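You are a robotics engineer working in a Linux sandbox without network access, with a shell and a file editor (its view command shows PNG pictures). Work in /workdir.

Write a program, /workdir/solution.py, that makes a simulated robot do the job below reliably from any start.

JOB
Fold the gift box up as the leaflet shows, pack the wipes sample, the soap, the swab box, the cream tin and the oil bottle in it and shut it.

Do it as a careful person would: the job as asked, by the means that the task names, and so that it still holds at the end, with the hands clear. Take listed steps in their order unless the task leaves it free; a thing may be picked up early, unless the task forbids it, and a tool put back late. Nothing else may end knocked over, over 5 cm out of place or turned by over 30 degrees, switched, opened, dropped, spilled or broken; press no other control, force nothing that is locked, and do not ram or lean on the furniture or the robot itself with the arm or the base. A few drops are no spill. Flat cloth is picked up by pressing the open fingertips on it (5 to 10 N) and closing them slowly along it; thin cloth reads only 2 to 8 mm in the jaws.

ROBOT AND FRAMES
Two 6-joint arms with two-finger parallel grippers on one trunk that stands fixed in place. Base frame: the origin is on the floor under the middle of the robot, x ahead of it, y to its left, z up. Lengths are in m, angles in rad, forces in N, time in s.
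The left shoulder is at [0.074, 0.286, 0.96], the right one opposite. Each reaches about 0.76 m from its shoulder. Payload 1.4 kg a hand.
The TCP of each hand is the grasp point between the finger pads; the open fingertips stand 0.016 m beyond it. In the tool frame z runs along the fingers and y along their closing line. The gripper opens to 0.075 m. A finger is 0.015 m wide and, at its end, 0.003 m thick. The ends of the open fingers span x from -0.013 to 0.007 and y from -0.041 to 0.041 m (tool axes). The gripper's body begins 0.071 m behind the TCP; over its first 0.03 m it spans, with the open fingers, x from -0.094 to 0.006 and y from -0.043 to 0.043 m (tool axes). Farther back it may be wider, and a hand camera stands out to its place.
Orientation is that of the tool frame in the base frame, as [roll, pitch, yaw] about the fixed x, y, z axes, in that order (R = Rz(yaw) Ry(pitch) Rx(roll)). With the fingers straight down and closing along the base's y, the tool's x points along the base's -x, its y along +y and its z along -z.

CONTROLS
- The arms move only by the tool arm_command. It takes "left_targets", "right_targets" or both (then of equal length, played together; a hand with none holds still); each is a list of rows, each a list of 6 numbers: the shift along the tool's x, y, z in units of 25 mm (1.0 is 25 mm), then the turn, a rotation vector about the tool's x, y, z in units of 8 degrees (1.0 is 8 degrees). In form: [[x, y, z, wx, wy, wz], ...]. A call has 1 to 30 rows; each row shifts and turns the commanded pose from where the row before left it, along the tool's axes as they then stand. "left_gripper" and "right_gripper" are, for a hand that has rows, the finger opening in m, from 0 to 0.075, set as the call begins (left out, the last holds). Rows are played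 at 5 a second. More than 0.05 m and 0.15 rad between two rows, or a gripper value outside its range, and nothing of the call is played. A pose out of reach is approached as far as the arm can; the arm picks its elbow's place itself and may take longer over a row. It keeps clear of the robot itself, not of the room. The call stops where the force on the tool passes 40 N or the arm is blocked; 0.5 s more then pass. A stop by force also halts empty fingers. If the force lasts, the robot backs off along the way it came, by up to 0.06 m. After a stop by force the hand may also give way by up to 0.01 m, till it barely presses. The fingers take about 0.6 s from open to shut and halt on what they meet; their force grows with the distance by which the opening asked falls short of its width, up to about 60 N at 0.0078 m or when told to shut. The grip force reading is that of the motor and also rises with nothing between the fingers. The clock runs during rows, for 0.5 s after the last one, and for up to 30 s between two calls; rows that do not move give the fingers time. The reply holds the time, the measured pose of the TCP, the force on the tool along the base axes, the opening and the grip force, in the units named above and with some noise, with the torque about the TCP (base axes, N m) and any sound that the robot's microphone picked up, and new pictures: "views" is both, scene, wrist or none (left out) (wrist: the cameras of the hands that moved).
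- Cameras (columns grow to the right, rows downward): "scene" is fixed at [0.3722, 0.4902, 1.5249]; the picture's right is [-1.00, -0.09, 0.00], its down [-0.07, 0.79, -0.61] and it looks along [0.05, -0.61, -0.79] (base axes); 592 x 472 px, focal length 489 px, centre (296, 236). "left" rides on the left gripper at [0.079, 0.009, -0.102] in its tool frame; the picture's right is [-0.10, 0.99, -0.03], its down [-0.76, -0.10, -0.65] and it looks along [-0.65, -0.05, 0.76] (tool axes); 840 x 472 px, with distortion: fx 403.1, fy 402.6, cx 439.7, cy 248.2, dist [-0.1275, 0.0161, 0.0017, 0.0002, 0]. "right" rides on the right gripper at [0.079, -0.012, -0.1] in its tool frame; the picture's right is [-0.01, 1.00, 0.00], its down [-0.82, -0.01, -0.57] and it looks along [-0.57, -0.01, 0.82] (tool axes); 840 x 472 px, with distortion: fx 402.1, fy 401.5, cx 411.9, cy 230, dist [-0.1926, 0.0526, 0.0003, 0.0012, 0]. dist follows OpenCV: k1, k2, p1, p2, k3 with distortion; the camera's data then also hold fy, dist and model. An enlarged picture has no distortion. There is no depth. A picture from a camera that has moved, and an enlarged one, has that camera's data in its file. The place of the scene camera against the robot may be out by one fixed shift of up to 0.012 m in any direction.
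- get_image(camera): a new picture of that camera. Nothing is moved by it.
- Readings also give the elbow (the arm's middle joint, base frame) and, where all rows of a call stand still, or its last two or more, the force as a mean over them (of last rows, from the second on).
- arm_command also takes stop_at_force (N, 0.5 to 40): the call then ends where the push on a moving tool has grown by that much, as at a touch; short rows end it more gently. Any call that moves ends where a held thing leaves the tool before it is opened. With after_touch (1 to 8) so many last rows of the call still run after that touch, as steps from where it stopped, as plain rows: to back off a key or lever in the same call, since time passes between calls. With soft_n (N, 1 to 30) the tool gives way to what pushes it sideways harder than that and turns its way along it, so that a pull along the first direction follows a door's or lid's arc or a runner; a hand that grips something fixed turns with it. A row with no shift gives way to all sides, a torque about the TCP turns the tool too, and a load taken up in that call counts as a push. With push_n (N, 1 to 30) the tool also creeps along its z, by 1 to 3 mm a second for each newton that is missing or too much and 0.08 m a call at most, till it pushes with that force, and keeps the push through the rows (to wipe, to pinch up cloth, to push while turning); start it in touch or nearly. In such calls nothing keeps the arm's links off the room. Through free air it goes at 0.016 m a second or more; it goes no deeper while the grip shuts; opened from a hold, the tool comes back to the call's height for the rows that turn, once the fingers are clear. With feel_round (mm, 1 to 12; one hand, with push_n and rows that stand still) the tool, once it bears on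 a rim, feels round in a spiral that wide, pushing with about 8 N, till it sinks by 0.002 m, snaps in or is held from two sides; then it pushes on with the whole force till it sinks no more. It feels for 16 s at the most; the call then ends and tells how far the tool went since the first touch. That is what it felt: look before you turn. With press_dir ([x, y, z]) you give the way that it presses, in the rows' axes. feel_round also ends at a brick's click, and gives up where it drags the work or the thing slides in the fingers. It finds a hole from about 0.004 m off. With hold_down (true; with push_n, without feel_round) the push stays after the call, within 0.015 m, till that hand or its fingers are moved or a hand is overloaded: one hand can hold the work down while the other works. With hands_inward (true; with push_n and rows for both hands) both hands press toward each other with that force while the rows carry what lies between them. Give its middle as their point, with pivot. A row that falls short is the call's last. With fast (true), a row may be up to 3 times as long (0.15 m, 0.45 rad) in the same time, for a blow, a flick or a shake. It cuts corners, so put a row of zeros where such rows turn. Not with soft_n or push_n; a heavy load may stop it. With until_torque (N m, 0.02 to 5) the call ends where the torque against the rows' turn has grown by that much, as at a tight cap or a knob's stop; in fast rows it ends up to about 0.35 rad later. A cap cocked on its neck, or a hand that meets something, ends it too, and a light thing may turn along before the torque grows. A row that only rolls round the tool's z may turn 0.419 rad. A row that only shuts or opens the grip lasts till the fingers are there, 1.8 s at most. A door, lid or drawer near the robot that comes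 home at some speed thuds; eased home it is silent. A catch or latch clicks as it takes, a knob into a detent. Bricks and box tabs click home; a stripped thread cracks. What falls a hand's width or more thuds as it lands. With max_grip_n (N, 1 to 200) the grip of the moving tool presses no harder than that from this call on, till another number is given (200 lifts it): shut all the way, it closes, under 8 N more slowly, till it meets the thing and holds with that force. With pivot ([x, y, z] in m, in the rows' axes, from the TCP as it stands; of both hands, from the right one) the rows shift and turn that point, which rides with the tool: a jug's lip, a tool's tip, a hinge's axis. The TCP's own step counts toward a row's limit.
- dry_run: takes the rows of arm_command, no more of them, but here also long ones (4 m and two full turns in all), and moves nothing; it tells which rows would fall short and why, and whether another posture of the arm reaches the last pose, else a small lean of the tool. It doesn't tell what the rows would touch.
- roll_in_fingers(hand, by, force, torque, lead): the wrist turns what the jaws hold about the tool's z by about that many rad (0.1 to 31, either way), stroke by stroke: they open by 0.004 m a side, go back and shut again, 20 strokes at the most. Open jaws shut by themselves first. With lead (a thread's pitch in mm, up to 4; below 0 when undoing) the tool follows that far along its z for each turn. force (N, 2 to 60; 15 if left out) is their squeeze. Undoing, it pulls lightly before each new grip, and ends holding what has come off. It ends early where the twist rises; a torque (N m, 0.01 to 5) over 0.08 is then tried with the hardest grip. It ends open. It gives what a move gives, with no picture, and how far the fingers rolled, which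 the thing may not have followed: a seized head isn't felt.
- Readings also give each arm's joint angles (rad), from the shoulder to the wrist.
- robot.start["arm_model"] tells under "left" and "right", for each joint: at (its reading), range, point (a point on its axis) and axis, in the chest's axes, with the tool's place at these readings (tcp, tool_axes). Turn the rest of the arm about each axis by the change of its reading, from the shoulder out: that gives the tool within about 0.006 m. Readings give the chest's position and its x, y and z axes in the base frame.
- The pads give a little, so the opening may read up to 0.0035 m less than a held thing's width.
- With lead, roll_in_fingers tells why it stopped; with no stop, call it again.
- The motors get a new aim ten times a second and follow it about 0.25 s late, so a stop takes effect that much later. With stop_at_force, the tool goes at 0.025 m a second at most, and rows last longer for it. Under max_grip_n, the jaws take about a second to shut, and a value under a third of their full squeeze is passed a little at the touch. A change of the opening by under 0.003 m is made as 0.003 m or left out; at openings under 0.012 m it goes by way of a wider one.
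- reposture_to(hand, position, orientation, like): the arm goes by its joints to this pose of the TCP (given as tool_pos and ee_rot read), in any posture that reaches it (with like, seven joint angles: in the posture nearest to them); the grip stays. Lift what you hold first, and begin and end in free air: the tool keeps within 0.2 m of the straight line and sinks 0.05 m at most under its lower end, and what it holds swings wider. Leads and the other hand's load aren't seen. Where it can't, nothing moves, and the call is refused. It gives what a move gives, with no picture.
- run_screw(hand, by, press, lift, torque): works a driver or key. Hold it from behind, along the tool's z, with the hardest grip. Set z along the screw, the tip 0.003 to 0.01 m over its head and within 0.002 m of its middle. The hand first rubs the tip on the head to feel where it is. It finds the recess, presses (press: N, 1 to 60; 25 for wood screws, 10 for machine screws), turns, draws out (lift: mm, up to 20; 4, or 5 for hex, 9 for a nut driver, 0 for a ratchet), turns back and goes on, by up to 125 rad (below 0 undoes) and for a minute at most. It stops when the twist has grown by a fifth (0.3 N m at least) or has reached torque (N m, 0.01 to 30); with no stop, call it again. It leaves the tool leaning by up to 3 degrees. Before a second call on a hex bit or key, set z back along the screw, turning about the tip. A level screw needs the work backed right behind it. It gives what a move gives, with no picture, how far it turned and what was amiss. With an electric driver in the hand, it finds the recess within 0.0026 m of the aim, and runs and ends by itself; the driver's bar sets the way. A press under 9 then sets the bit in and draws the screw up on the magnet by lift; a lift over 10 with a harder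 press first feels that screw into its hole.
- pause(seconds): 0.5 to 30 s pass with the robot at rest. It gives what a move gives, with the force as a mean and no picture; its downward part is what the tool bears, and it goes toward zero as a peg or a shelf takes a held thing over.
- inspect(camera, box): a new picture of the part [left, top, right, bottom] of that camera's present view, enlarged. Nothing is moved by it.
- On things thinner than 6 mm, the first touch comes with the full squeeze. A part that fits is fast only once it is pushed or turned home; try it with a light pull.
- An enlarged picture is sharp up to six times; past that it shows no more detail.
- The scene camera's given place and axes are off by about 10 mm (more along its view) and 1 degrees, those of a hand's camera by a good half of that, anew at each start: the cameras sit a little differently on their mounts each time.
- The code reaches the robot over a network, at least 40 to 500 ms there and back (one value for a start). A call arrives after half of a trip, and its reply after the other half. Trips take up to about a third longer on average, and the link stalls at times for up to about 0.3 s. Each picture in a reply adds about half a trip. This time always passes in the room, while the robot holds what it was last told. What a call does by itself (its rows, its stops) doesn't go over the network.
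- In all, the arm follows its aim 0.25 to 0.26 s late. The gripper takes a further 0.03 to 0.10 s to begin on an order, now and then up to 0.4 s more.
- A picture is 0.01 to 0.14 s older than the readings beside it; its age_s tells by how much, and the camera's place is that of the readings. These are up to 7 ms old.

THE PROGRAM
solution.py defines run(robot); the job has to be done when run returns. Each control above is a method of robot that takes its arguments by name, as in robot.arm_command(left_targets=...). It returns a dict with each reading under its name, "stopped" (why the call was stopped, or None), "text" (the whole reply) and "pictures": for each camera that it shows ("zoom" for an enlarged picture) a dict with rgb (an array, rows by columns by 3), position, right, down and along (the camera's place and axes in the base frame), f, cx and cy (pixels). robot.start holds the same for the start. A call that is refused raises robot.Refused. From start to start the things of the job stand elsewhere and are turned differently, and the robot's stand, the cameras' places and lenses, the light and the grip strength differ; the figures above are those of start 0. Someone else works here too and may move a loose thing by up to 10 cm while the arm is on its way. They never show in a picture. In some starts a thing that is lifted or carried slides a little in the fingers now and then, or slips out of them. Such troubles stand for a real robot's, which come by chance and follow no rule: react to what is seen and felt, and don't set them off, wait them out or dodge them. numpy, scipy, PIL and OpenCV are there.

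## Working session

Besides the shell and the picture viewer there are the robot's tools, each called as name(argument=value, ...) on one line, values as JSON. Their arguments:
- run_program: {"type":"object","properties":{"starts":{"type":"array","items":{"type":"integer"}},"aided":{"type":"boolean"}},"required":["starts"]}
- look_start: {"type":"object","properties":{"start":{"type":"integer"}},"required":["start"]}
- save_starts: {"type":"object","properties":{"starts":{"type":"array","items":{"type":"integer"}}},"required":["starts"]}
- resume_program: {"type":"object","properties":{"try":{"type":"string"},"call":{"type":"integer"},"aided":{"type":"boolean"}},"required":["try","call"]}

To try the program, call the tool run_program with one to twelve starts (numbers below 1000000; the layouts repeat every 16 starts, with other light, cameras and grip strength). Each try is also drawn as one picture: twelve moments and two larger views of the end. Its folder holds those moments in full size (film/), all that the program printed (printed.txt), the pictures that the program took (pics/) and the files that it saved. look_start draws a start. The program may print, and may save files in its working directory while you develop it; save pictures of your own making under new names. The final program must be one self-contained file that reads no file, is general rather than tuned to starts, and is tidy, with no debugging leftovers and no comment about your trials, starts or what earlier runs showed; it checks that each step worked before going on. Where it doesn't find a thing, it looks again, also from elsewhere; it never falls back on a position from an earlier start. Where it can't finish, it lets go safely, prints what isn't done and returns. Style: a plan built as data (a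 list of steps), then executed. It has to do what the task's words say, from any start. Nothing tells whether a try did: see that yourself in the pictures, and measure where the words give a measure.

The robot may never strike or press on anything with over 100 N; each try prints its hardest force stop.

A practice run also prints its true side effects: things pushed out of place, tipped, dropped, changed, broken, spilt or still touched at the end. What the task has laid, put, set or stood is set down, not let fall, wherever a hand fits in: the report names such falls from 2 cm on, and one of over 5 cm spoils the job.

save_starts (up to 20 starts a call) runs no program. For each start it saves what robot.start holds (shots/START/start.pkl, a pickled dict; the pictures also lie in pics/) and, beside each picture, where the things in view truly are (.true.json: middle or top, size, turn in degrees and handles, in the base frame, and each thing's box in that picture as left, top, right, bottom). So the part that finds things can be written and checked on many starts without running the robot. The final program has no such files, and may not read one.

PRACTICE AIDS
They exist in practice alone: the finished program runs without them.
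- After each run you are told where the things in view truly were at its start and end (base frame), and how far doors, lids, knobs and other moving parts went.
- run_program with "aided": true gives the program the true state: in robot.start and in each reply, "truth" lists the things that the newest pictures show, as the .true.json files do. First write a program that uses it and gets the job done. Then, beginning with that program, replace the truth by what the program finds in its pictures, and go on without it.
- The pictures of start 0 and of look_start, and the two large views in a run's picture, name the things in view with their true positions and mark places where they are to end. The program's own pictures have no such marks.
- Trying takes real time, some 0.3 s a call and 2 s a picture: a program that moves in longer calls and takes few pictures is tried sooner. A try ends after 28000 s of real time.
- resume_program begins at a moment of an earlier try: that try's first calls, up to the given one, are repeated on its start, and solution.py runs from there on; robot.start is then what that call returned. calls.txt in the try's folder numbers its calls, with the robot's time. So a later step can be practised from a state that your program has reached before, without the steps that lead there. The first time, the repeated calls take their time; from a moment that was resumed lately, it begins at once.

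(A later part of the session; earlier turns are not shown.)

```bash
cd /workdir && cat src/g_job.py src/b_arm.py
```

```text
# ---------------------------------------------------------------- the worker

PARKED = {'left': np.array([60., 5, 5, 80, 0, 0]), 'right': np.array([-60., 5, 5, 80, 0, 0])}
LADEN_HAND = np.r_[hand_points(75), [[0, -38, 0], [0, 0, 0], [0, 38, 0]]]


class Worker:
    """Knows where things are, and moves the arms among them."""

    def __init__(self, robot):
        self.driver = Driver(robot)
        self.arms = {hand: Arm(hand) for hand in HANDS}
        self.chance = np.random.default_rng(0)
        self.table = 740.
        self.place = None
        self.angles = dict(FLAT)
        self.expected = {}
        self.gifts = {}
        self.fixed = empty_map()
        self.support = empty_map()

    @property
    def box(self):
        return self.on_table(self.place)

    def on_table(self, places):
        return at(places[..., 0], places[..., 1], self.table) @ rz(places[..., 2])

    def gift_points(self, name):
        return carry(self.on_table(self.gifts[name]), GIFTS[name].points)

    def in_box(self, name):
        return name in self.gifts and (np.abs(carry(inv(self.box), self.gift_points(name))[:, :2]) < [118, 66]).all()

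    def loose_gifts(self):
        return [name for name in self.gifts if not self.in_box(name)]

    def move_box(self, place):
        """Notes a new place for the box and what is in it."""
        for name in list(filter(self.in_box, self.gifts)):
            self.gifts[name] = place_of(self.on_table(place) @ inv(self.box) @ self.on_table(self.gifts[name]))
        self.place = place

    def gift_heights(self, names):
        heights = empty_map()
        for name in names:
            stamp(heights, self.gift_points(name)[:len(GIFTS[name].outline)], GIFTS[name].size[2])
        return heights

    def relief(self, but=None):
        heights = np.maximum(self.fixed, self.gift_heights(self.gifts.keys() - {but}))
        if self.place is not None:
            points = carry(self.box, np.r_[box_points(self.angles), box_points({**self.angles, **self.expected})])
            raised = empty_map()
            np.maximum.at(raised, cells_of(points), points[:, 2] - self.table - 2 * HALF_BOARD)
            heights = np.maximum(heights, cv2.morphologyEx(raised, cv2.MORPH_CLOSE, np.ones((5, 5))))
        return Relief(self.table, heights)

    def room_for(self, hand, joints, other_joints, relief):
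        """The least gap between the arm and the room, the trunk or the other arm."""
        arm, balls = self.arms[hand], arm_balls(hand, joints)
        hull = carry(arm.mount() @ hand_pose(hand, joints + arm.errors[:6]), LADEN_HAND)
        return np.min([relief.gap(hull).min(-1) - 8, hull[..., 2].min(-1) - self.table,
                       relief.gap(balls[..., OF_FOREARM, :]).min(-1) - 45, trunk_room(balls) - 5,
                       arms_apart(balls, arm_balls(OTHER[hand], other_joints)) - 15], 0)

    def route(self, hand, goal):
        """Joint angles along a free way to the goal."""
        start, other, relief = self.driver.joints(hand), self.driver.joints(OTHER[hand]), self.relief()
        ends, shares = np.array([start, goal]), np.linspace(0, 1, 13)[1:, None]
        end_room, end_tips = self.room_for(hand, ends, other, relief), hand_pose(hand, ends)[:, :3, 3]
        via, found = ends.mean(0), []
        for count, spread in ((1, 0), (60, 12), (200, 30), (100, 8)):
            vias = via + self.chance.normal(0, spread, (count, 1, 6))
            vias = vias[(joint_room(vias[:, 0]) > 2) | (count == 1)]
            ways = np.concatenate([start + (vias - start) * shares, vias + (goal - vias) * shares], 1)
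            from_ends = norm(hand_pose(hand, ways)[..., None, :3, 3] - end_tips)
            wanted = np.minimum((end_room - 3 + from_ends / 4).min(-1), 30)
            lack = np.maximum(wanted - self.room_for(hand, ways, other, relief), 0).sum(1)
            found += zip(20 * lack + norm(np.diff(ways, axis=1)).sum(1), lack, vias[:, 0], ways)
            _, least, via, way = min(found, key=lambda entry: entry[0])
            if least == 0:
                break
        return way

    def rows_along(self, hand, way):
        """Rows that follow the joint angles in strides as long as allowed."""
        way = np.r_[[self.driver.joints(hand)], way]
        fine = np.array([np.interp(np.linspace(0, 1, 241), np.linspace(0, 1, len(way)), joint) for joint in way.T]).T
        poses = hand_pose(hand, fine)
        steps = to_vector(inv(poses[:-1]) @ poses[1:])
        effort = np.r_[0, np.maximum(norm(steps[:, :3]) / 36, norm(steps[:, 3:]) / 7).cumsum()]
        marks = np.linspace(0, effort[-1], int(effort[-1]) + 2)[1:-1]
        return self.driver.rows_through(hand, [*poses[np.searchsorted(effort, marks)], poses[-1]], 46, 8.5)

    def travel(self, hand, goal, opening=75, settle=0):
        rows = self.rows_along(hand, self.route(hand, goal))
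        self.driver.play({hand: rows + rows[-1:] * settle}, **grip_of(hand, opening))
        self.driver.anchor(hand)

    def park(self, *hands):
        for hand in hands or HANDS:
            if np.abs(self.driver.joints(hand) - PARKED[hand]).max() > 1:
                self.travel(hand, PARKED[hand])

    def rows_of(self, move, frame):
        keys = [key.placed(frame) for key in move.keys]
        poses = [self.arms[move.hand].command(key.pose, key.force, key.moment) for key in keys]
        return self.driver.rows_through(move.hand, poses, move.stride, move.swing)

    def do(self, move, frame):
        if move.unless and move.unless(self):
            return
        if move.arrive:
            self.travel(move.hand, self.arms[move.hand].joints(frame @ move.keys[0].pose), move.opening, 1)
        else:
            paths = {part.hand: self.rows_of(part, frame) for part in (move, move.together) if part}
            self.driver.play(paths, move.loosely, **grip_of(move.hand, move.opening, move.squeeze))
        if move.wait:
            self.driver.wait(move.wait)
        if move.holds and not move.holds[0] < self.driver.opening(move.hand) < move.holds[1]:
            raise Mishap('the fingers do not hold what they should')

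    def make_way(self, moves, frame):
        """Takes the other arm out of the way of the hand that moves first."""
        hand = moves[0].hand
        poses = frame @ np.array([key.pose for move in moves if move.hand == hand for key in move.keys])
        other = arm_balls(OTHER[hand], self.driver.joints(OTHER[hand]))
        if arms_apart(arm_balls(hand, self.arms[hand].joints(poses)), other).min() < 60 or (
                other[0, 2] < self.table + 190 and all(move.hand == hand for move in moves)):
            self.park(OTHER[hand])

    def perform(self, moves, frame):
        self.make_way(moves, frame)
        for move in moves:
            self.do(move, frame)

    def persist(self, deed):
        """Tries a few times what the job cannot go on without."""
        for _ in range(3):
            try:
                return deed()
            except Mishap as mishap:
                print(f'  trouble: {mishap}')
                self.let_go()
        raise Lost('the trouble does not go away')

    def let_go(self):
        """Takes the load off each hand that is low, opens it a little and draws it out along its fingers."""
        for hand in HANDS:
            pose = self.driver.read(hand)
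            if pose[2, 3] < self.table + 120:
                pose = at(z=14 * (self.driver.opening(hand) < .8)) @ pose
                with suppress(Mishap):
                    self.driver.play({hand: self.driver.rows_through(hand, [pose], 10)})
                joints = np.clip(joints_for(hand, at(z=[0, 0, 10, 30]) @ pose @ at(z=[0, 0, 35, 60])), *(JOINT_RANGE * .99))
                with suppress(Mishap):
                    self.driver.play({hand: self.driver.rows_through(hand, hand_pose(hand, joints), 15)},
                                     **grip_of(hand, self.driver.opening(hand) + 16))
# ---------------------------------------------------------------- arms
# The hand's frame has its origin between the fingertips, z up the fingers, x along their closing
# line and y toward the camera.

TOOL_TO_HAND = at(z=16) @ rx(180) @ rz(-90)
WRIST_TO_HAND = at(166.3, 0, -44) @ ry(90) @ TOOL_TO_HAND
LINKS = [(at(), 2), (at(20), 1), (at(z=264), 1), (at(245, 0, 60), 1), (at(74), 2), (at(), 0)]
SHOULDER = {'left': at(60, 300, 960), 'right': at(60, -300, 960)}
JOINT_RANGE = np.array([[-148, -88, -68, -88, -88, -118], [148, 118, 85, 88, 88, 118]])
JOINT_STIFFNESS = np.radians([70e3, 70e3, 65e3, 12e3, 10.5e3, 10e3])
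HAND_BALLS = np.array([[-36, -3, 7], [36, -3, 7], [-44, -6, 60], [44, -6, 60], [-22, -61, 80], [22, -61, 80],
                       [0, 0, 6], [0, -20, 41], [0, -44, 81], [0, -44, 116], [0, -44, 156], [0, 87, 127], [0, 40, 124]])
WRIST_BALLS = np.array([[74, 0, 0], [100, 0, -45], [70, 0, 50], [45, 0, 5]])
BALL_RADII = np.array([14, 14, 24, 24, 52, 52] + [14, 27, 50, 47, 35, 21, 15] + [40, 30, 48, 54] + [55, 49, 44, 44] + [45, 45, 45, 55])
OF_HAND, OF_FOREARM, OF_UPPER_ARM, BUT_FINGERS = slice(0, 16), slice(15, 21), slice(21, 25), slice(6, 25)
TRUNK = np.array([156, 440, 852])


def arm_frames(hand, joints):
    """The frame after each joint, then that of the hand."""
    frames = [SHOULDER[hand]]
    for i, (link, axis) in enumerate(LINKS):
        frames.append(frames[-1] @ link @ turn(axis, joints[..., i]))
    return frames[1:] + [frames[-1] @ WRIST_TO_HAND]


def hand_pose(hand, joints):
    return arm_frames(hand, joints)[-1]


def joints_for(hand, pose):
    """Inverse kinematics. For a pose out of reach the elbow is given past its stretched angle."""
    wrist = inv(SHOULDER[hand]) @ pose @ inv(WRIST_TO_HAND)
    swing = atan2(wrist[..., 1, 3], wrist[..., 0, 3])
    wrist = rz(-swing) @ wrist
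    pitch = wrap(atan2(-wrist[..., 2, 0], wrist[..., 0, 0]) - 90) + 90
    yaw = np.degrees(np.arcsin(np.clip(wrist[..., 1, 0], -1, 1)))
    roll = atan2(-wrist[..., 1, 2], wrist[..., 1, 1])
    out, up = wrist[..., 0, 3] - 20 - 74 * cos(pitch), wrist[..., 2, 3] + 74 * sin(pitch)
    forearm = np.hypot(245, 60)
    stretch = (out ** 2 + up ** 2 - 264 ** 2 - forearm ** 2) / (2 * 264 * forearm)
    bend = np.degrees(np.arccos(np.clip(stretch, -1, 1))) - 100 * np.maximum(stretch - 1, 0)
    shoulder = atan2(out, up) - atan2(forearm * sin(bend), 264 + forearm * cos(bend))
    elbow = bend - atan2(245, 60)
    return np.stack([swing, shoulder, elbow, pitch - shoulder - elbow, yaw, roll], -1)


def joint_room(joints):
    """Degrees left to the nearest joint stop, or to a nearly stretched elbow."""
    to_stop = np.minimum(joints - JOINT_RANGE[0], JOINT_RANGE[1] - joints).min(-1)
    return np.minimum(to_stop, (joints[..., 2] + 62) / 2)


def strained(hand, joints, force, moment):
    """The aims at which the soft joints, standing at these angles, exert this load at the fingertips."""
    frames = arm_frames(hand, joints)
    torques = [(frame[..., :3, axis] * (moment + np.cross(frames[-1][..., :3, 3] - frame[..., :3, 3], force))).sum(-1)
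               for frame, (_, axis) in zip(frames, LINKS)]
    return joints + np.stack(torques, -1) / JOINT_STIFFNESS


def arm_balls(hand, joints):
    """Middles of the balls that enclose the hand, the forearm and the upper arm."""
    frames = arm_frames(hand, joints)
    forearm = carry(frames[2], [[245 * share, 0, 60 * min(1, 4 * share)] for share in (1, .75, .5, .25)])
    upper_arm = carry(frames[1], [[0, 0, z] for z in (264, 176, 88, 0)])
    return np.concatenate([carry(frames[-1], HAND_BALLS), carry(frames[3], WRIST_BALLS), forearm, upper_arm], -2)


def arms_apart(balls, others, own=BUT_FINGERS, theirs=BUT_FINGERS):
    gaps = norm(balls[..., own, None, :] - others[..., None, theirs, :]) - BALL_RADII[own, None] - BALL_RADII[theirs]
    return gaps.min((-1, -2))


def trunk_room(balls):
    """The least gap between the hand and the trunk, the mast behind the shoulders or its own arm."""
    hand = balls[..., OF_HAND, :]
    beyond = np.stack([hand[..., 0], np.abs(hand[..., 1]), hand[..., 2]], -1) - TRUNK
    to_trunk = norm(np.maximum(beyond, 0)) + np.minimum(beyond.max(-1), 0)
    gaps = np.minimum(to_trunk, hand[..., 0] - 10) - BALL_RADII[OF_HAND]
    return np.minimum(gaps.min(-1), arms_apart(balls, balls, OF_HAND, OF_UPPER_ARM))


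class Arm:
    """Tells how an arm truly stands for a reading, and what to command for a true pose."""

    ERROR_SPREAD = np.array([1, 1, 1, 3, 3, 1] + [6, 6, 6, .4, .4, .4] + [5, 5, 5, .7, .7, .7])

    def __init__(self, hand):
        self.hand = hand
        self.errors = np.zeros(18)

    def mount(self):
        return SHOULDER[self.hand] @ from_vector(self.errors[6:12]) @ inv(SHOULDER[self.hand])

    def true_pose(self, read):
        return self.mount() @ hand_pose(self.hand, joints_for(self.hand, read) + self.errors[:6])

    def true_camera(self, read, camera):
        return self.true_pose(read) @ inv(read) @ camera @ from_vector(self.errors[12:])

    def joints(self, pose):
        return joints_for(self.hand, inv(self.mount()) @ pose) - self.errors[:6]

    def command(self, pose, force, moment):
        """The pose to command so that the soft arm comes to this pose, exerting this load."""
        joints = strained(self.hand, self.joints(pose), force, moment)
        return hand_pose(self.hand, np.clip(joints, *(JOINT_RANGE * .995)))


def read_pose(reply, hand):
    tool = at(*np.multiply(reply[hand + '_tool_pos'], 1000))
    tool[:3, :3] = Rotation.from_euler('xyz', reply[hand + '_ee_rot']).as_matrix()
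    return tool @ TOOL_TO_HAND


def grip_of(hand, opening, squeeze=200):
    return {} if opening is None else {hand + '_gripper': min(opening, 75) / 1000, 'max_grip_n': squeeze}


class Driver:
    """Sends paths to the robot and keeps track of what it was last told."""

    def __init__(self, robot):
        self.robot = robot
        self.reply = robot.start
        self.commanded = {hand: self.read(hand) for hand in HANDS}
        self.adrift = set()
        self.clicks = 0

    def read(self, hand):
        return read_pose(self.reply, hand)

    def opening(self, hand):
        return self.reply[hand + '_opening'] * 1000

    def joints(self, hand):
        return joints_for(hand, self.commanded[hand])

    def rows_through(self, hand, poses, stride=40, swing=8):
        """The path through the poses, cut into rows of at most that shift and turn."""
        rows, last = [], self.commanded[hand]
        for pose in poses:
            step = to_vector(inv(last) @ pose)
            count = int(max(norm(step[:3]) / stride, norm(step[3:]) / swing)) + 1
            rows += [blend(last, pose, (i + 1) / count) for i in range(count)]
            last = pose
        return rows

    def play(self, paths, loosely=False, **grip):
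        """Plays the rows of one hand or of both. `loosely`, what the fingers hold may slip out of them."""
        count = max(map(len, paths.values()))
        paths = {hand: [rows[i * len(rows) // count] for i in range(count)] for hand, rows in paths.items()}
        targets = {}
        for hand, rows in paths.items():
            tools = np.array([self.commanded[hand], *rows[:30]]) @ inv(TOOL_TO_HAND)
            targets[hand + '_targets'] = (to_vector(inv(tools[:-1]) @ tools[1:]) / [25, 25, 25, 8, 8, 8]).tolist()
        try:
            self.reply = self.robot.arm_command(**targets, **grip)
        except self.robot.Refused as refusal:
            raise Mishap(f'a move was refused ({refusal})') from None
        self.clicks += str(self.reply.get('heard')).count('click')
        self.commanded.update({hand: rows[:30][-1] for hand, rows in paths.items()})
        why = self.reply['stopped'] or ''.join(key for key in self.reply if 'out of reach' in key)
        if why:
            meant = dict(self.commanded)
            for hand in HANDS if self.reply['stopped'] else paths:
                self.commanded[hand] = self.read(hand)
                self.adrift.add(hand)
            slip = re.search(r'row (\d+).*left the tool', why)
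            if not (slip and loosely):
                raise (Mishap if self.reply['stopped'] else OutOfReach)(f'a move ended early ({why})')
            left = {hand: paths.get(hand, [])[max(int(slip[1]), 1) - 1:] or [meant[hand]] for hand in HANDS}
            self.play({hand: self.rows_through(hand, rows, 20) for hand, rows in left.items()}, loosely, **grip)
        elif count > 30:
            self.play({hand: rows[30:] for hand, rows in paths.items()}, loosely)

    def anchor(self, hand):
        """After a stop the commanded pose is known only roughly; in free air this makes it exact again."""
        if hand in self.adrift:
            tool = self.commanded[hand] @ inv(TOOL_TO_HAND)
            with suppress(self.robot.Refused):
                self.reply = self.robot.reposture_to(
                    hand=hand, position=(tool[:3, 3] / 1000).tolist(), like=self.reply[hand + '_joint angles'],
                    orientation=Rotation.from_matrix(tool[:3, :3]).as_euler('xyz').tolist())
                self.adrift.remove(hand)

    def wait(self, seconds):
        self.reply = self.robot.pause(seconds=seconds)
```

```bash
cd /workdir && cat dev/harness.py dev/full.py dev/calls.py dev/step; cat src/c_box.py
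```

```text
import sys,pickle,glob,time,os
sys.path.insert(0,'/workdir/dev')
import sol
from sol import *
np.set_printoptions(precision=1,suppress=True,linewidth=170)
TRUE={n:'gift box '+{'flap':'lid flap','left wing':'left lid wing','right wing':'right lid wing'}.get(n,n) for n in FLAT}
SH={n:''.join(w[0] for w in n.split()) if ' ' in n else n for n in FLAT}
def P(*a):
    with open('out.txt','a') as f: print(*a,file=f)
def load(run):
    out=[]
    with open(glob.glob(f"/workdir/runs/{run if '_' in run else run+'*'}/log.pkl")[0],'rb') as f:
        while True:
            try: out.append(pickle.load(f))
            except EOFError: return out
def tr(d):
    s=' '.join(f"{SH[k]}={d[v]['now']:.0f}" for k,v in TRUE.items() if v in d and abs(d[v]['now'])>1.5); b=d.get('gift box')
    return (f"box {np.round(np.array(b['centre'])*1000).astype(int)} {b['yaw']:.0f} "+(f"tilt {b['tilt']} " if b['tilt'] else '') if b else '')+s
class Tap:
    def __init__(s,robot,n=0):
        s.r=robot; s.start=robot.start; s.Refused=robot.Refused; s.n=n; s.truth={}; s.note('start',{},robot.start)
    def note(s,name,kw,r):
        if 'heard' in r: P('  heard',r['heard'])
        for t in r.get('truth') or []: s.truth[t['name']]=dict(t,_n=s.n)
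        with open('log.pkl','ab') as f: pickle.dump(dict(n=s.n,name=name,kw=kw,r=dict(r,pictures={k:dict(p,rgb=cv2.imencode('.jpg',np.uint8(p['rgb']))[1]) for k,p in (r.get('pictures') or {}).items()})),f)
    def __getattr__(s,name):
        if name.startswith('__'): raise AttributeError(name)
        def f(**kw):
            r=getattr(s.r,name)(**kw); s.n+=1; s.note(name,kw,r); return r
        return f
def save(w,tag='',quiet=False):
    t=w.driver.robot; w.driver.robot=None; w.driver.reply=dict(w.driver.reply)
    pickle.dump((w.__dict__,t.truth),open(f'ck{t.n}.pkl','wb')); w.driver.robot=t
    if not quiet: P('ck',t.n,tag,'t',w.driver.reply['clock'])
def ck(run,n=None,cls=None):
    f=sorted(glob.glob(f"/workdir/runs/{run if '_' in run else run+'*'}/ck{n or '*'}.pkl"),key=os.path.getmtime)[0]
    w=object.__new__(cls or Worker); w.__dict__,w.truth0=pickle.load(open(f,'rb')); return w
def restore(robot,run,n,cls=None):
    w=ck(run,n,cls); w.driver.robot=Tap(robot,n); w.driver.robot.truth={**w.truth0,**({} if hasattr(type(robot),'mock') else w.driver.robot.truth)}; return w

def true_place(T):
    b=T['gift box']; c=np.array(b['centre'])*1000; yaw=b['yaw']
    v=[]
    for k in ('front wall','back wall','left side','right side'):
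        t=T.get(TRUE[k])
        if t and t.get('_n')==b.get('_n'):
            d=np.array(t['pivot'])*1000-c; h=PANELS[k].hinge; v.append((wrap(atan2(d[1],d[0])-atan2(h[1],h[0])-yaw),norm(np.array(h))**2))
    if v: yaw+=np.clip(sum(a*b for a,b in v)/(sum(b for a,b in v)+80**2),-.5,.5)
    return at(c[0],c[1],0)@rz(yaw)

def _get(v): return dict(v.__dict__,rgb=cv2.imencode('.png',v.rgb,[cv2.IMWRITE_PNG_COMPRESSION,1])[1])
def _set(v,d): v.__dict__.update(d); v.other_arm=np.r_[[v.other_arm[2]]*6,v.other_arm] if d.get('other_arm') is not None and len(v.other_arm)==19 else d.get('other_arm'); v.rgb=v.rgb if v.rgb.ndim==3 else cv2.imdecode(v.rgb,1)
View.__getstate__,View.__setstate__=_get,_set
def short(A,B={}): return ' '.join(f'{SH[k]}={v:.0f}' for k,v in A.items() if abs(v-B.get(k,0))>2.5)
def I(v): return str(np.round(v).astype(int).tolist()).replace(' ','')
class Dev(Planner):
    """aided: the box comes from the truth. lines: S step, T trouble, rest indented"""
    aided=True; shots=(); i=0
    def true_state(s):
        T=s.driver.robot.truth
        if not hasattr(s,'fix'): s.fix=at(*s.place[:2])@rz(s.place[2])@inv(true_place(T))
        return place_of(s.fix@true_place(T)),{k:T[v]['now'] if v in T else 0 for k,v in TRUE.items()}
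    def zoom(s,pts=None):
        v=s.scene0; u=v.project(carry(s.box,box_points(s.angles) if pts is None else pts)); lo,hi=u.min(0)-14,u.max(0)+14
        with suppress(s.driver.robot.Refused): s.driver.robot.inspect(camera='scene',box=[int(max(0,lo[0])),int(max(0,lo[1])),int(min(v.rgb.shape[1],hi[0])),int(min(v.rgb.shape[0],hi[1]))])
    def survey(s):
        s.scene0=View(s.driver.robot.start['pictures']['scene']); super().survey()
        P('S survey',I(s.place),round(s.table,1),len(s.sightings),len(s.gifts))
        if s.driver.robot.truth: s.true_state()
        save(s); s.views=s.sightings=[]
    def track(s,views):
        T=s.driver.robot.truth; rec=dict(n=s.driver.robot.n,views=views,table=s.table,place=s.place,angles=dict(s.angles),expected=dict(s.expected),gifts=dict(s.gifts))
        out=A,ag,sure=super().track(views); rec['found']=s.place,A; e=''
        if T:
            p,B=rec['true']=s.true_state(); rec['stale']=[n for n in FLAT if T.get(TRUE[n],{}).get('_n',-1)<rec['n']-2]; rec['tilt']=T['gift box']['tilt']
            e=f"err {I(wrap(s.place-p))} {short({k:A[k]-B[k] for k in A if abs(A[k]-B[k])>4})}"
        P('  look',rec['n'],len(views),f'{ag:.2f}','' if sure else 'UNSURE',e)
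        with open('looks.pkl','ab') as f: pickle.dump(rec,f)
        return out
    def confirm_box(s,hand):
        p=s.place; super().confirm_box(hand); P('  hover',np.round(s.place-p,1))
    def confirm(s,name,hand):
        try: super().confirm(name,hand)
        finally:
            t=s.driver.robot.truth.get(name)
            if t: P('  gift',name,I(s.gifts.get(name,[0])),'true',I(place_of(s.fix@at(*np.array(t['centre'][:2])*1000)@rz(t['yaw']))),t['tilt'],t['foot_top_z'])
    def say(s,hand,tag='',key=None):
        d=s.driver; r=d.reply; H=inv(s.box)@s.arms[hand].true_pose(d.read(hand)); F=-s.box[:3,:3].T@r.get(hand+'_mean force',r[hand+'_ft_force'])
        e=f"d{I(H[:3,3]-key.pose[:3,3])} {norm(to_vector(inv(H)@key.pose)[3:]):.0f}deg"; T=d.robot.truth; ch=[]
        if T:
            now={k:T[v]['now'] for k,v in TRUE.items() if v in T}; last=getattr(s,'_last',{}); b=T['gift box']; now['box']=(*np.round(np.array(b['centre'])*1000).astype(int).tolist(),int(b['yaw']),b['tilt'])
            ch=[k for k in now if k not in last or np.abs(np.subtract(now[k],last[k])).max()>1.1]; s._last={**last,**{k:now[k] for k in ch}}
        P(' ',d.robot.n,tag,hand[0],e,'F'+I(F),f"o{d.opening(hand):.1f} g{r[hand+'_grip_force']:.0f}",*[f"{SH[k]}={now[k]:.0f}" if k!='box' else I(now[k]) for k in ch if last])
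    def do(s,m,frame):
        s.i+=1
        if m.unless and m.unless(s): return
        try: super().do(m,frame)
        finally:
            for p in (m,m.together):
                if p and not m.arrive: s.say(p.hand,s.i,p.keys[-1].placed(inv(s.box)@frame))
        if s.i in s.shots: s.zoom()
    def make_way(s,moves,frame):
        s.i=-1; k=moves[1 if len(moves)>1 and moves[1].hand==moves[0].hand else 0].keys[-1]
        P('  way',moves[0].hand,I(k.pose[:3,3]),'z',I(k.pose[:3,2]*10),'y',I(k.pose[:3,1]*10),'q',I(s.arms[moves[0].hand].joints(frame@k.pose))); super().make_way(moves,frame)
    def slide_for(s,*a):
        t=time.time(); m,way=super().slide_for(*a); P('M slide',m[0].hand,I(s.place),'->',I(place_of(way[-1])),f'{time.time()-t:.0f}s'); return m,way
    def put_aside(s,name,k,**kw):
        a=s.gifts[name]; super().put_aside(name,k,**kw); P('M aside',name,I(a),I(s.gifts[name]))
    def attempt(s,step):
        A=dict(s.angles); n=s.driver.robot.n; super().attempt(step); save(s,quiet=True)
        P(f"S {n}-{s.driver.robot.n} {SH.get(step.part,step.part)} {step.what.split()[0]} {I(s.place)} {short(s.angles,A)}{'' if step.done(s) else ' FAILED'}")
def _print(*a):
    if a[0].startswith('  '): P('T',*a)
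sol.print=_print
def resume(robot,run,n,cls=Dev):
    w=restore(robot,run,n,cls); w._last={}; w.views=w.sightings=[]; return w
def plan_of(w):
    if not hasattr(w,'sides'): w.sides=order_of_sides(w)
    return make_plan(*w.sides)
def go(w,first=0,last=None):
    t=time.time(); plan=plan_of(w)[first:last]
    try: execute(w,plan)
    except Lost as e: P('T lost',e)
    w.park(); P('S end',[p.part for p in plan[:1]],'clock',w.driver.reply['clock'],'real',round(time.time()-t),'cpu',round(time.process_time()),'MB',__import__('resource').getrusage(0).ru_maxrss//1000)
SP=(0,180)
import sys; sys.path.insert(0,'/workdir/dev')
from harness import *
def run(robot):
    w=Dev(Tap(robot)); w.persist(w.survey); go(w)
import sys; sys.path.insert(0,'/workdir/dev')
from harness import *
run,a,b=sys.argv[1],int(sys.argv[2]),int(sys.argv[3]); w=ck(run,None,Dev); T=dict(w.truth0); names=sys.argv[4].split(',')
for e in load(run):
    for t in e['r'].get('truth') or []: T[t['name']]=dict(t,_n=e['n'])
    if a<=e['n']<=b and e['name']=='arm_command':
        h='left' if 'left_targets' in e['kw'] else 'right'; r=e['r']; B=at(z=w.table)@w.fix@true_place(T); H=inv(B)@w.arms[h].true_pose(read_pose(r,h)); o=r[h+'_opening']*500
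        print(e['n'],h[0],*map(I,carry(H,[[-o,0,0],[o,0,0]])),'F'+I(-B[:3,:3].T@r[h+'_ft_force']),f"g{r[h+'_grip_force']:.0f}",*[f"{SH[k]}={T[v]['now']}"+'?'*(T[v]['_n']<e['n']) for k,v in TRUE.items() if SH[k] in names],I(place_of(B)),T['gift box']['tilt'])
#!/usr/bin/env python
"""step RUNGLOB REGEX [nlines] [max per run] [line regex]: the log before each matching S line"""
import sys,glob,re
n=int(sys.argv[3]) if len(sys.argv)>3 else 99; mx=int(sys.argv[4]) if len(sys.argv)>4 else 99
for f in sorted(glob.glob(f'/workdir/runs/{sys.argv[1]}/out.txt')):
    buf=[]; k=0
    for l in open(f):
        buf.append(re.sub(' +',' ',l.rstrip()))
        if l[0]=='S':
            if re.search(sys.argv[2],l) and k<mx: print(f.split('/')[3],*[b for b in buf[-n:] if len(sys.argv)<6 or re.search(sys.argv[5],b)],sep='\n'); k+=1
            buf=[]
# ---------------------------------------------------------------- the box
# The box's frame lies on the table under the middle of its floor, with x to the box's right and y
# toward the lid. A panel's outline is given as it lies in the flat blank.

HALF_BOARD = 1.5


@dataclass
class Panel:
    parent: str
    hinge: tuple
    heading: float
    outline: np.ndarray


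def mirrored(half):
    return np.array(half + [(-x, y) for x, y in reversed(half)], float)


def make_panels():
    panels = {
        'floor': Panel(None, (0, 0), 0, mirrored([(121.5, -64), (121.5, 64)])),
        'front wall': Panel('floor', (0, -64), -90, mirrored([(123, -109.1), (123, -64)])),
        'wall top': Panel('front wall', (0, -109.1), -90, mirrored([(118.5, -115.9), (118.8, -109.1)])),
        'inner wall': Panel('wall top', (0, -115.9), -90, mirrored([(115.9, -157.6), (118.5, -115.9)])),
        'back wall': Panel('floor', (0, 64), 90, mirrored([(121.6, 64), (121.6, 109.2)])),
        'lid': Panel('back wall', (0, 109.2), 90, mirrored([(117.8, 109.2), (117.8, 227.2)])),
        'flap': Panel('lid', (0, 227.2), 90, mirrored([(112.4, 227.2), (100.7, 263.2)])),
    }
    for side, sign in (('left', -1), ('right', 1)):
        for name, parent, (x, y), heading, outline in (
                ('side', 'floor', (121.5, 0), 90 - 90 * sign,
                 [(121.5, -60.7), (166.6, -60.7), (166.6, 60.7), (121.5, 60.7)]),
                ('front ear', side + ' side', (144.8, -60.7), -90,
                 [(124.9, -60.7), (124.9, -118.3), (154.7, -118.3), (164.7, -98.3), (164.7, -60.7)]),
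                ('back ear', side + ' side', (144.8, 60.7), 90,
                 [(124.9, 60.7), (164.8, 60.7), (164.8, 92.4), (155.2, 112.3), (124.9, 112.3)]),
                ('wing', 'lid', (117, 181), 90 - 90 * sign,
                 [(117.8, 114.9), (124.9, 116.5), (132.1, 121.4), (142.7, 133.7), (154.1, 156), (154.1, 205.8),
                  (117.8, 220.2)])):
            panels[f'{side} {name}'] = Panel(parent, (sign * x, y), heading, (np.array(outline) * [sign, 1])[::sign])
    return panels


PANELS = make_panels()
FLAT = {name: 0. for name in PANELS if name != 'floor'}
BLANK = mirrored([
    (49.5, -157.6), (51.4, -160.4), (82.8, -160.4), (84.4, -157.6), (115.9, -157.6), (118.5, -118.3), (154.7, -118.3),
    (164.7, -98.3), (164.7, -60.7), (166.6, -60.7), (166.6, 60.7), (164.8, 60.7), (164.8, 92.4), (155.2, 112.3),
    (118, 112.3), (117.8, 114.9), (124.9, 116.5), (132.1, 121.4), (142.7, 133.7), (154.1, 156), (154.1, 205.8),
    (117.8, 220.2), (117.8, 227.2), (112.4, 227.2), (100.7, 263.2)])
FLAT_CREASE = {name: at(*panel.hinge) @ rz(panel.heading) for name, panel in PANELS.items()}
FROM_CREASE = {name: inv(pose) for name, pose in FLAT_CREASE.items()}


def panel_frames(angles):
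    """For each panel, the pose that takes its flat outline to the middle of the folded board."""
    frames = {'floor': at(z=HALF_BOARD)}
    for name in FLAT:
        frames[name] = frames[PANELS[name].parent] @ FLAT_CREASE[name] @ ry(-angles[name]) @ FROM_CREASE[name]
    return frames


def crease(name, angles=FLAT):
    """The frame on the middle of a panel's crease: x out along its parent, z to the inside.

    The panel folds by ry(-angle), and a hand leans outward by ry(lean).
    """
    return panel_frames(angles)[PANELS[name].parent] @ FLAT_CREASE[name]


def along_edges(outline, spacing, margin):
    """Points on an outline, and its outward normals there."""
    points, normals = [], []
    for start, end in zip(outline, np.roll(outline, -1, 0)):
        length = norm(end - start)
        if length > 2.5 * margin:
            dx, dy = (end - start) / length
            for run in np.linspace(margin, length - margin, int(length / spacing) + 2):
                points.append([start[0] + dx * run, start[1] + dy * run, 0])
                normals.append([dy, -dx, 0])
    return np.array(points), np.array(normals)


def bounds(outline):
    """For each edge of a convex outline, the row that gives with (x, y, 1) how far a point lies outside it."""
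    edges = np.roll(outline, -1, 0) - outline
    normals = np.c_[edges[:, 1], -edges[:, 0]] / norm(edges)[:, None]
    return np.c_[normals, -(outline * normals).sum(1)]


def spread_over(outline, spacing):
    grid = np.array(list(product(range(-170, 170, spacing), range(-160, 270, spacing), [0])))
    return np.r_[along_edges(outline, spacing, .1)[0], grid[((grid + [0, 0, 1]) @ bounds(outline).T < -4).all(1)]]


PANEL_CORNERS = np.array([[(*panel.outline[min(i, len(panel.outline) - 1)], 0) for i in range(7)] for panel in PANELS.values()])
PANEL_POINTS = {name: spread_over(panel.outline, 14) for name, panel in PANELS.items()}


def box_points(angles, names=PANELS):
    frames = panel_frames(angles)
    return np.concatenate([carry(frames[name], PANEL_POINTS[name]) for name in names])


def placed_panels(box, angles):
    """The frames of all panels, stacked along the third last axis."""
    return np.stack([box @ frame for frame in panel_frames(angles).values()], -3)


def behind_panels(eye, points, frames):
    """Which of the points the panels, placed by their frames, hide from the eye."""
    corners, normals = carry(frames, PANEL_CORNERS) - eye, frames[:, None, :3, 2]
    heights = (normals * corners[:, :1]).sum(-1, keepdims=True)
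    sides = np.cross(np.roll(corners, -1, 1), corners)
    planes = np.float32(np.concatenate([sides, -normals], 1) * np.sign(heights))
    outside = (planes.reshape(-1, 3) @ np.float32(points - eye).T).reshape(*planes.shape[:2], len(points))
    outside[:, -1] += np.abs(heights[:, 0]) + .2
    return outside.max(1).min(0) <= 0


def hangs_on(name, root):
    return name is not None and (name == root or hangs_on(PANELS[name].parent, root))
```

```bash
cd /workdir && dev/step '075_start2[952]' 'fw tuck' 40 1
```

```text
075_start22
 342 1 r d[-2,0,0] 0deg F[0,0,0] o33.3 g7
 343 2 r d[-1,1,-5] 1deg F[-1,0,0] o33.3 g8
 way right [0,0,5] z [0,0,10] y [10,0,0] q [34,25,37,21,0,0]
 345 1 r d[0,-1,1] 0deg F[-1,0,-3] o33.3 g6
 346 2 r d[1,0,-5] 0deg F[1,0,1] o40.3 g0
M aside swab box [390,-97,-120] [279,-163,-150]
 way left [-129,0,28] z [0,3,9] y [0,9,-3] q [-29,42,0,47,20,-89]
 hover [ 1.3 -0.6 -0.5]
 350 1 l d[-1,0,2] 1deg F[-2,0,0] o29.9 g0
 351 2 l d[1,0,-4] 0deg F[1,0,0] o2.6 g38 ls=90
 352 3 l d[1,0,-1] 1deg F[-2,0,0] o2.3 g28 fw=44 [369,219,746,174,1]
 353 4 l d[1,-3,-5] 0deg F[-2,0,0] o30.4 g0 ls=78
 look 357 2 0.90 err [-2,1,0]
 way left [0,-150,75] z [3,-7,7] y [10,2,-2] q [31,41,6,59,-44,43]
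 hover [ 0.7 -2.7 0.4]
 361 2 r d[4,5,-7] 2deg F[0,-1,-17] o0.0 g40 [369,220,744,174,0]
 362 3 l d[-1,-3,-1] 0deg F[2,1,1] o46.1 g0
 363 4 l d[0,0,1] 1deg F[0,4,-5] o45.8 g0 fw=93 wt=65 iw=10 ls=82 lfe=112 rfe=112
 364 5 l d[1,1,5] 3deg F[-2,3,-17] o46.4 g2 fw=92 wt=79 iw=17 ls=90 lfe=114 rfe=114
 366 6 l d[2,2,3] 3deg F[0,2,-20] o46.4 g2 wt=81 iw=20 ls=92
 368 7 l d[5,2,1] 2deg F[1,2,-24] o46.4 g2 iw=22 lfe=112 rfe=112
 370 8 l d[7,1,-4] 3deg F[2,2,-27] o46.4 g3 wt=76 iw=30 lfe=110 rfe=110
 371 9 l d[1,9,7] 4deg F[0,1,-17] o46.4 g2 wt=75 iw=34 lfe=108 rfe=108
 372 10 l d[8,-2,-11] 2deg F[1,-1,-4] o24.9 g3 fw=88 wt=91 iw=66 ls=89 lfe=90 rfe=90
 373 11 l d[7,-2,-7] 2deg F[0,3,-6] o19.7 g49 wt=88 iw=74
 374 12 l d[8,-1,-3] 2deg F[0,0,-7] o28.1 g2 iw=67 rs=89
 376 13 l d[8,-1,-2] 2deg F[-1,-1,-1] o8.4 g55 fw=90 wt=72 iw=109
 377 14 l d[5,0,-10] 1deg F[1,0,3] o12.5 g3 wt=70 iw=104
 378 15 l d[5,-1,-9] 1deg F[0,1,0] o9.0 g16 iw=110
 heard click, click
 380 16 l d[11,-1,-11] 2deg F[2,0,-20] o9.0 g17 wt=80 iw=100
 381 17 l d[5,-3,-7] 1deg F[0,1,0] o9.0 g17
 382 18 l d[1,-1,-4] 0deg F[0,1,0] o18.0 g0
 385 20 l d[9,3,-10] 2deg F[1,1,-23] o0.0 g42 wt=86 iw=93
 388 21 l d[15,5,-10] 3deg F[0,2,-29] o0.0 g42 wt=89 iw=90
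 391 22 l d[14,3,-12] 3deg F[0,3,-32] o0.0 g42
 392 23 l d[1,-1,-2] 1deg F[-1,-1,0] o0.0 g42
 393 24 r d[-2,-2,-6] 0deg F[1,1,0] o0.0 g40
 look 397 2 0.80 err [1,0,0]
S 337-397 fw tuck [357,215,173] fw=89 wt=93 iw=87 ls=91 rs=89
075_start25
 way right [0,-150,75] z [-3,-7,7] y [-10,2,-2] q [31,18,53,-26,22,58]
 hover [-0.8 1.9 0.4]
 385 2 l d[0,4,-2] 1deg F[0,0,-15] o0.0 g43
 386 3 r d[-1,0,0] 0deg F[-1,1,-1] o45.9 g0
 387 4 r d[2,0,2] 0deg F[1,4,-4] o45.9 g0 fw=93 wt=67 iw=6 lfe=112 rfe=112
 388 5 r d[1,0,2] 1deg F[0,2,-15] o46.2 g1 fw=91 wt=86 iw=11 lfe=114 rs=92 rfe=114
 390 6 r d[0,-1,2] 1deg F[0,2,-21] o46.4 g2 iw=13
 392 7 r d[-3,-5,-6] 1deg F[-1,2,-24] o46.4 g3 wt=84 iw=16 lfe=111 rfe=111
 394 8 r d[-3,-6,-9] 1deg F[-1,1,-28] o46.7 g4 wt=82 iw=22 lfe=109 rfe=109
 395 9 r d[1,9,6] 2deg F[1,0,-14] o46.2 g2 wt=80 iw=26 lfe=107 rfe=107
 397 10 r d[0,-3,-18] 1deg F[-2,-5,-4] o25.4 g2 fw=89 wt=97 iw=61 ls=90 lfe=90 rfe=90 [369,134,742,-10,0]
 398 11 r d[-2,0,-15] 1deg F[0,2,-3] o23.5 g45 wt=94 iw=66
 399 12 r d[-1,-3,-3] 0deg F[1,0,-6] o28.6 g1 wt=95 iw=62
 401 13 r d[-1,0,-2] 1deg F[0,0,2] o8.4 g59 fw=90 wt=70 iw=110 ls=88
 402 14 r d[-2,-1,-11] 1deg F[-1,-1,0] o13.5 g0 iw=108
 403 15 r d[-2,0,-9] 1deg F[0,-1,0] o8.6 g38 iw=110
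 405 16 r d[-4,-7,-8] 1deg F[0,-4,-25] o8.6 g39 wt=72 iw=108
 406 17 r d[-1,-1,0] 0deg F[1,1,0] o8.6 g38
 407 18 r d[-5,-7,-8] 2deg F[0,0,0] o17.5 g0 wt=74 iw=105
 heard click, click
 411 20 r d[-5,2,-8] 1deg F[1,0,-26] o0.0 g45 wt=89 iw=90
 412 23 r d[-2,-2,-4] 1deg F[0,1,0] o0.0 g46 rs=89
 413 24 l d[-3,3,-8] 2deg F[-1,1,1] o0.0 g43
 look 418 2 0.92 err [1,1,0]
S 380-418 fw tuck [366,132,-10] fw=89 wt=92 iw=87 ls=89 lfe=90 rs=89 rfe=89
075_start29
M slide left [363,237,-26] -> [343,157,14] 5s
 way left [129,0,28] z [0,3,9] y [0,-9,3] q [-4,58,-20,57,-16,-62]
 hover [ 0.5 -4.3 -0.3]
 332 1 l d[0,4,2] 1deg F[1,1,0] o30.2 g0
 333 2 l d[-1,-1,-5] 0deg F[0,0,0] o4.9 g1 rs=84 [375,238,743,-27,0]
 334 3 l d[-2,1,-5] 1deg F[0,-1,-1] o2.3 g25 rs=90 [357,158,743,13,0]
 335 4 l d[-2,0,-7] 1deg F[-1,-1,0] o30.4 g0 rs=79
 look 339 2 0.84 err [-2,1,0]
 way right [0,-150,75] z [-3,-7,7] y [-10,2,-2] q [28,33,23,-2,37,34]
 hover [ 0.1 -0.7 0.1]
 344 2 l d[0,1,-3] 1deg F[-3,-4,-19] o0.0 g42
 345 3 r d[2,-1,5] 1deg F[0,0,-1] o45.8 g0
 346 4 r d[-2,3,7] 1deg F[1,3,-6] o46.0 g2 fw=93 wt=60 iw=5 lfe=110 rfe=110
 347 5 r d[-4,3,2] 2deg F[0,0,-15] o46.3 g2 fw=90 wt=86 iw=13 lfe=114 rs=92 rfe=114
 349 6 r d[-7,4,2] 3deg F[0,0,-19] o46.3 g3 rfe=113
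 351 7 r d[-9,2,-3] 3deg F[-1,0,-24] o46.3 g4 wt=85 iw=16 lfe=111 rfe=111
 353 8 r d[-12,1,-10] 3deg F[-1,-1,-27] o46.5 g5 wt=82 iw=22 lfe=109 rfe=109
 354 9 r d[-3,11,6] 4deg F[0,-1,-14] o46.3 g2 wt=80 iw=27 lfe=107 rfe=107
 356 10 r d[-8,0,-17] 1deg F[1,-2,-6] o25.2 g3 fw=89 wt=97 iw=61 ls=90 lfe=90 rfe=90 [357,161,743,13,0]
 357 11 r d[-8,3,-13] 3deg F[0,2,-7] o23.1 g44 wt=94 iw=66
 358 12 r d[-8,-2,-3] 2deg F[1,0,-7] o28.1 g1 wt=95 iw=63
 360 13 r d[-7,1,-1] 2deg F[-1,-2,4] o8.3 g59 fw=90 wt=71 iw=109 rs=88
 361 14 r d[-6,-1,-12] 2deg F[0,0,0] o13.5 g0 wt=75 iw=104 ls=88
 362 15 r d[-6,0,-11] 1deg F[-1,-2,0] o9.1 g21 wt=77
 heard click, click
 364 16 r d[-15,-2,-13] 2deg F[0,-3,-26] o9.1 g21 wt=80 iw=100
 365 17 r d[-6,-1,-3] 1deg F[3,3,0] o9.1 g21
 366 18 r d[-7,-3,-8] 2deg F[-1,0,0] o17.9 g0 iw=99
 370 20 r d[-9,4,-10] 2deg F[0,0,-26] o0.0 g45 wt=90 iw=89
 371 23 r d[-1,-2,-6] 1deg F[2,2,1] o0.0 g45
 372 24 l d[-5,3,-7] 2deg F[0,0,0] o0.0 g42
 look 377 2 0.80 err [-3,2,0]
S 328-377 fw tuck [338,162,13] fw=89 wt=91 iw=88 ls=90 lfe=89 rs=89 rfe=89
```

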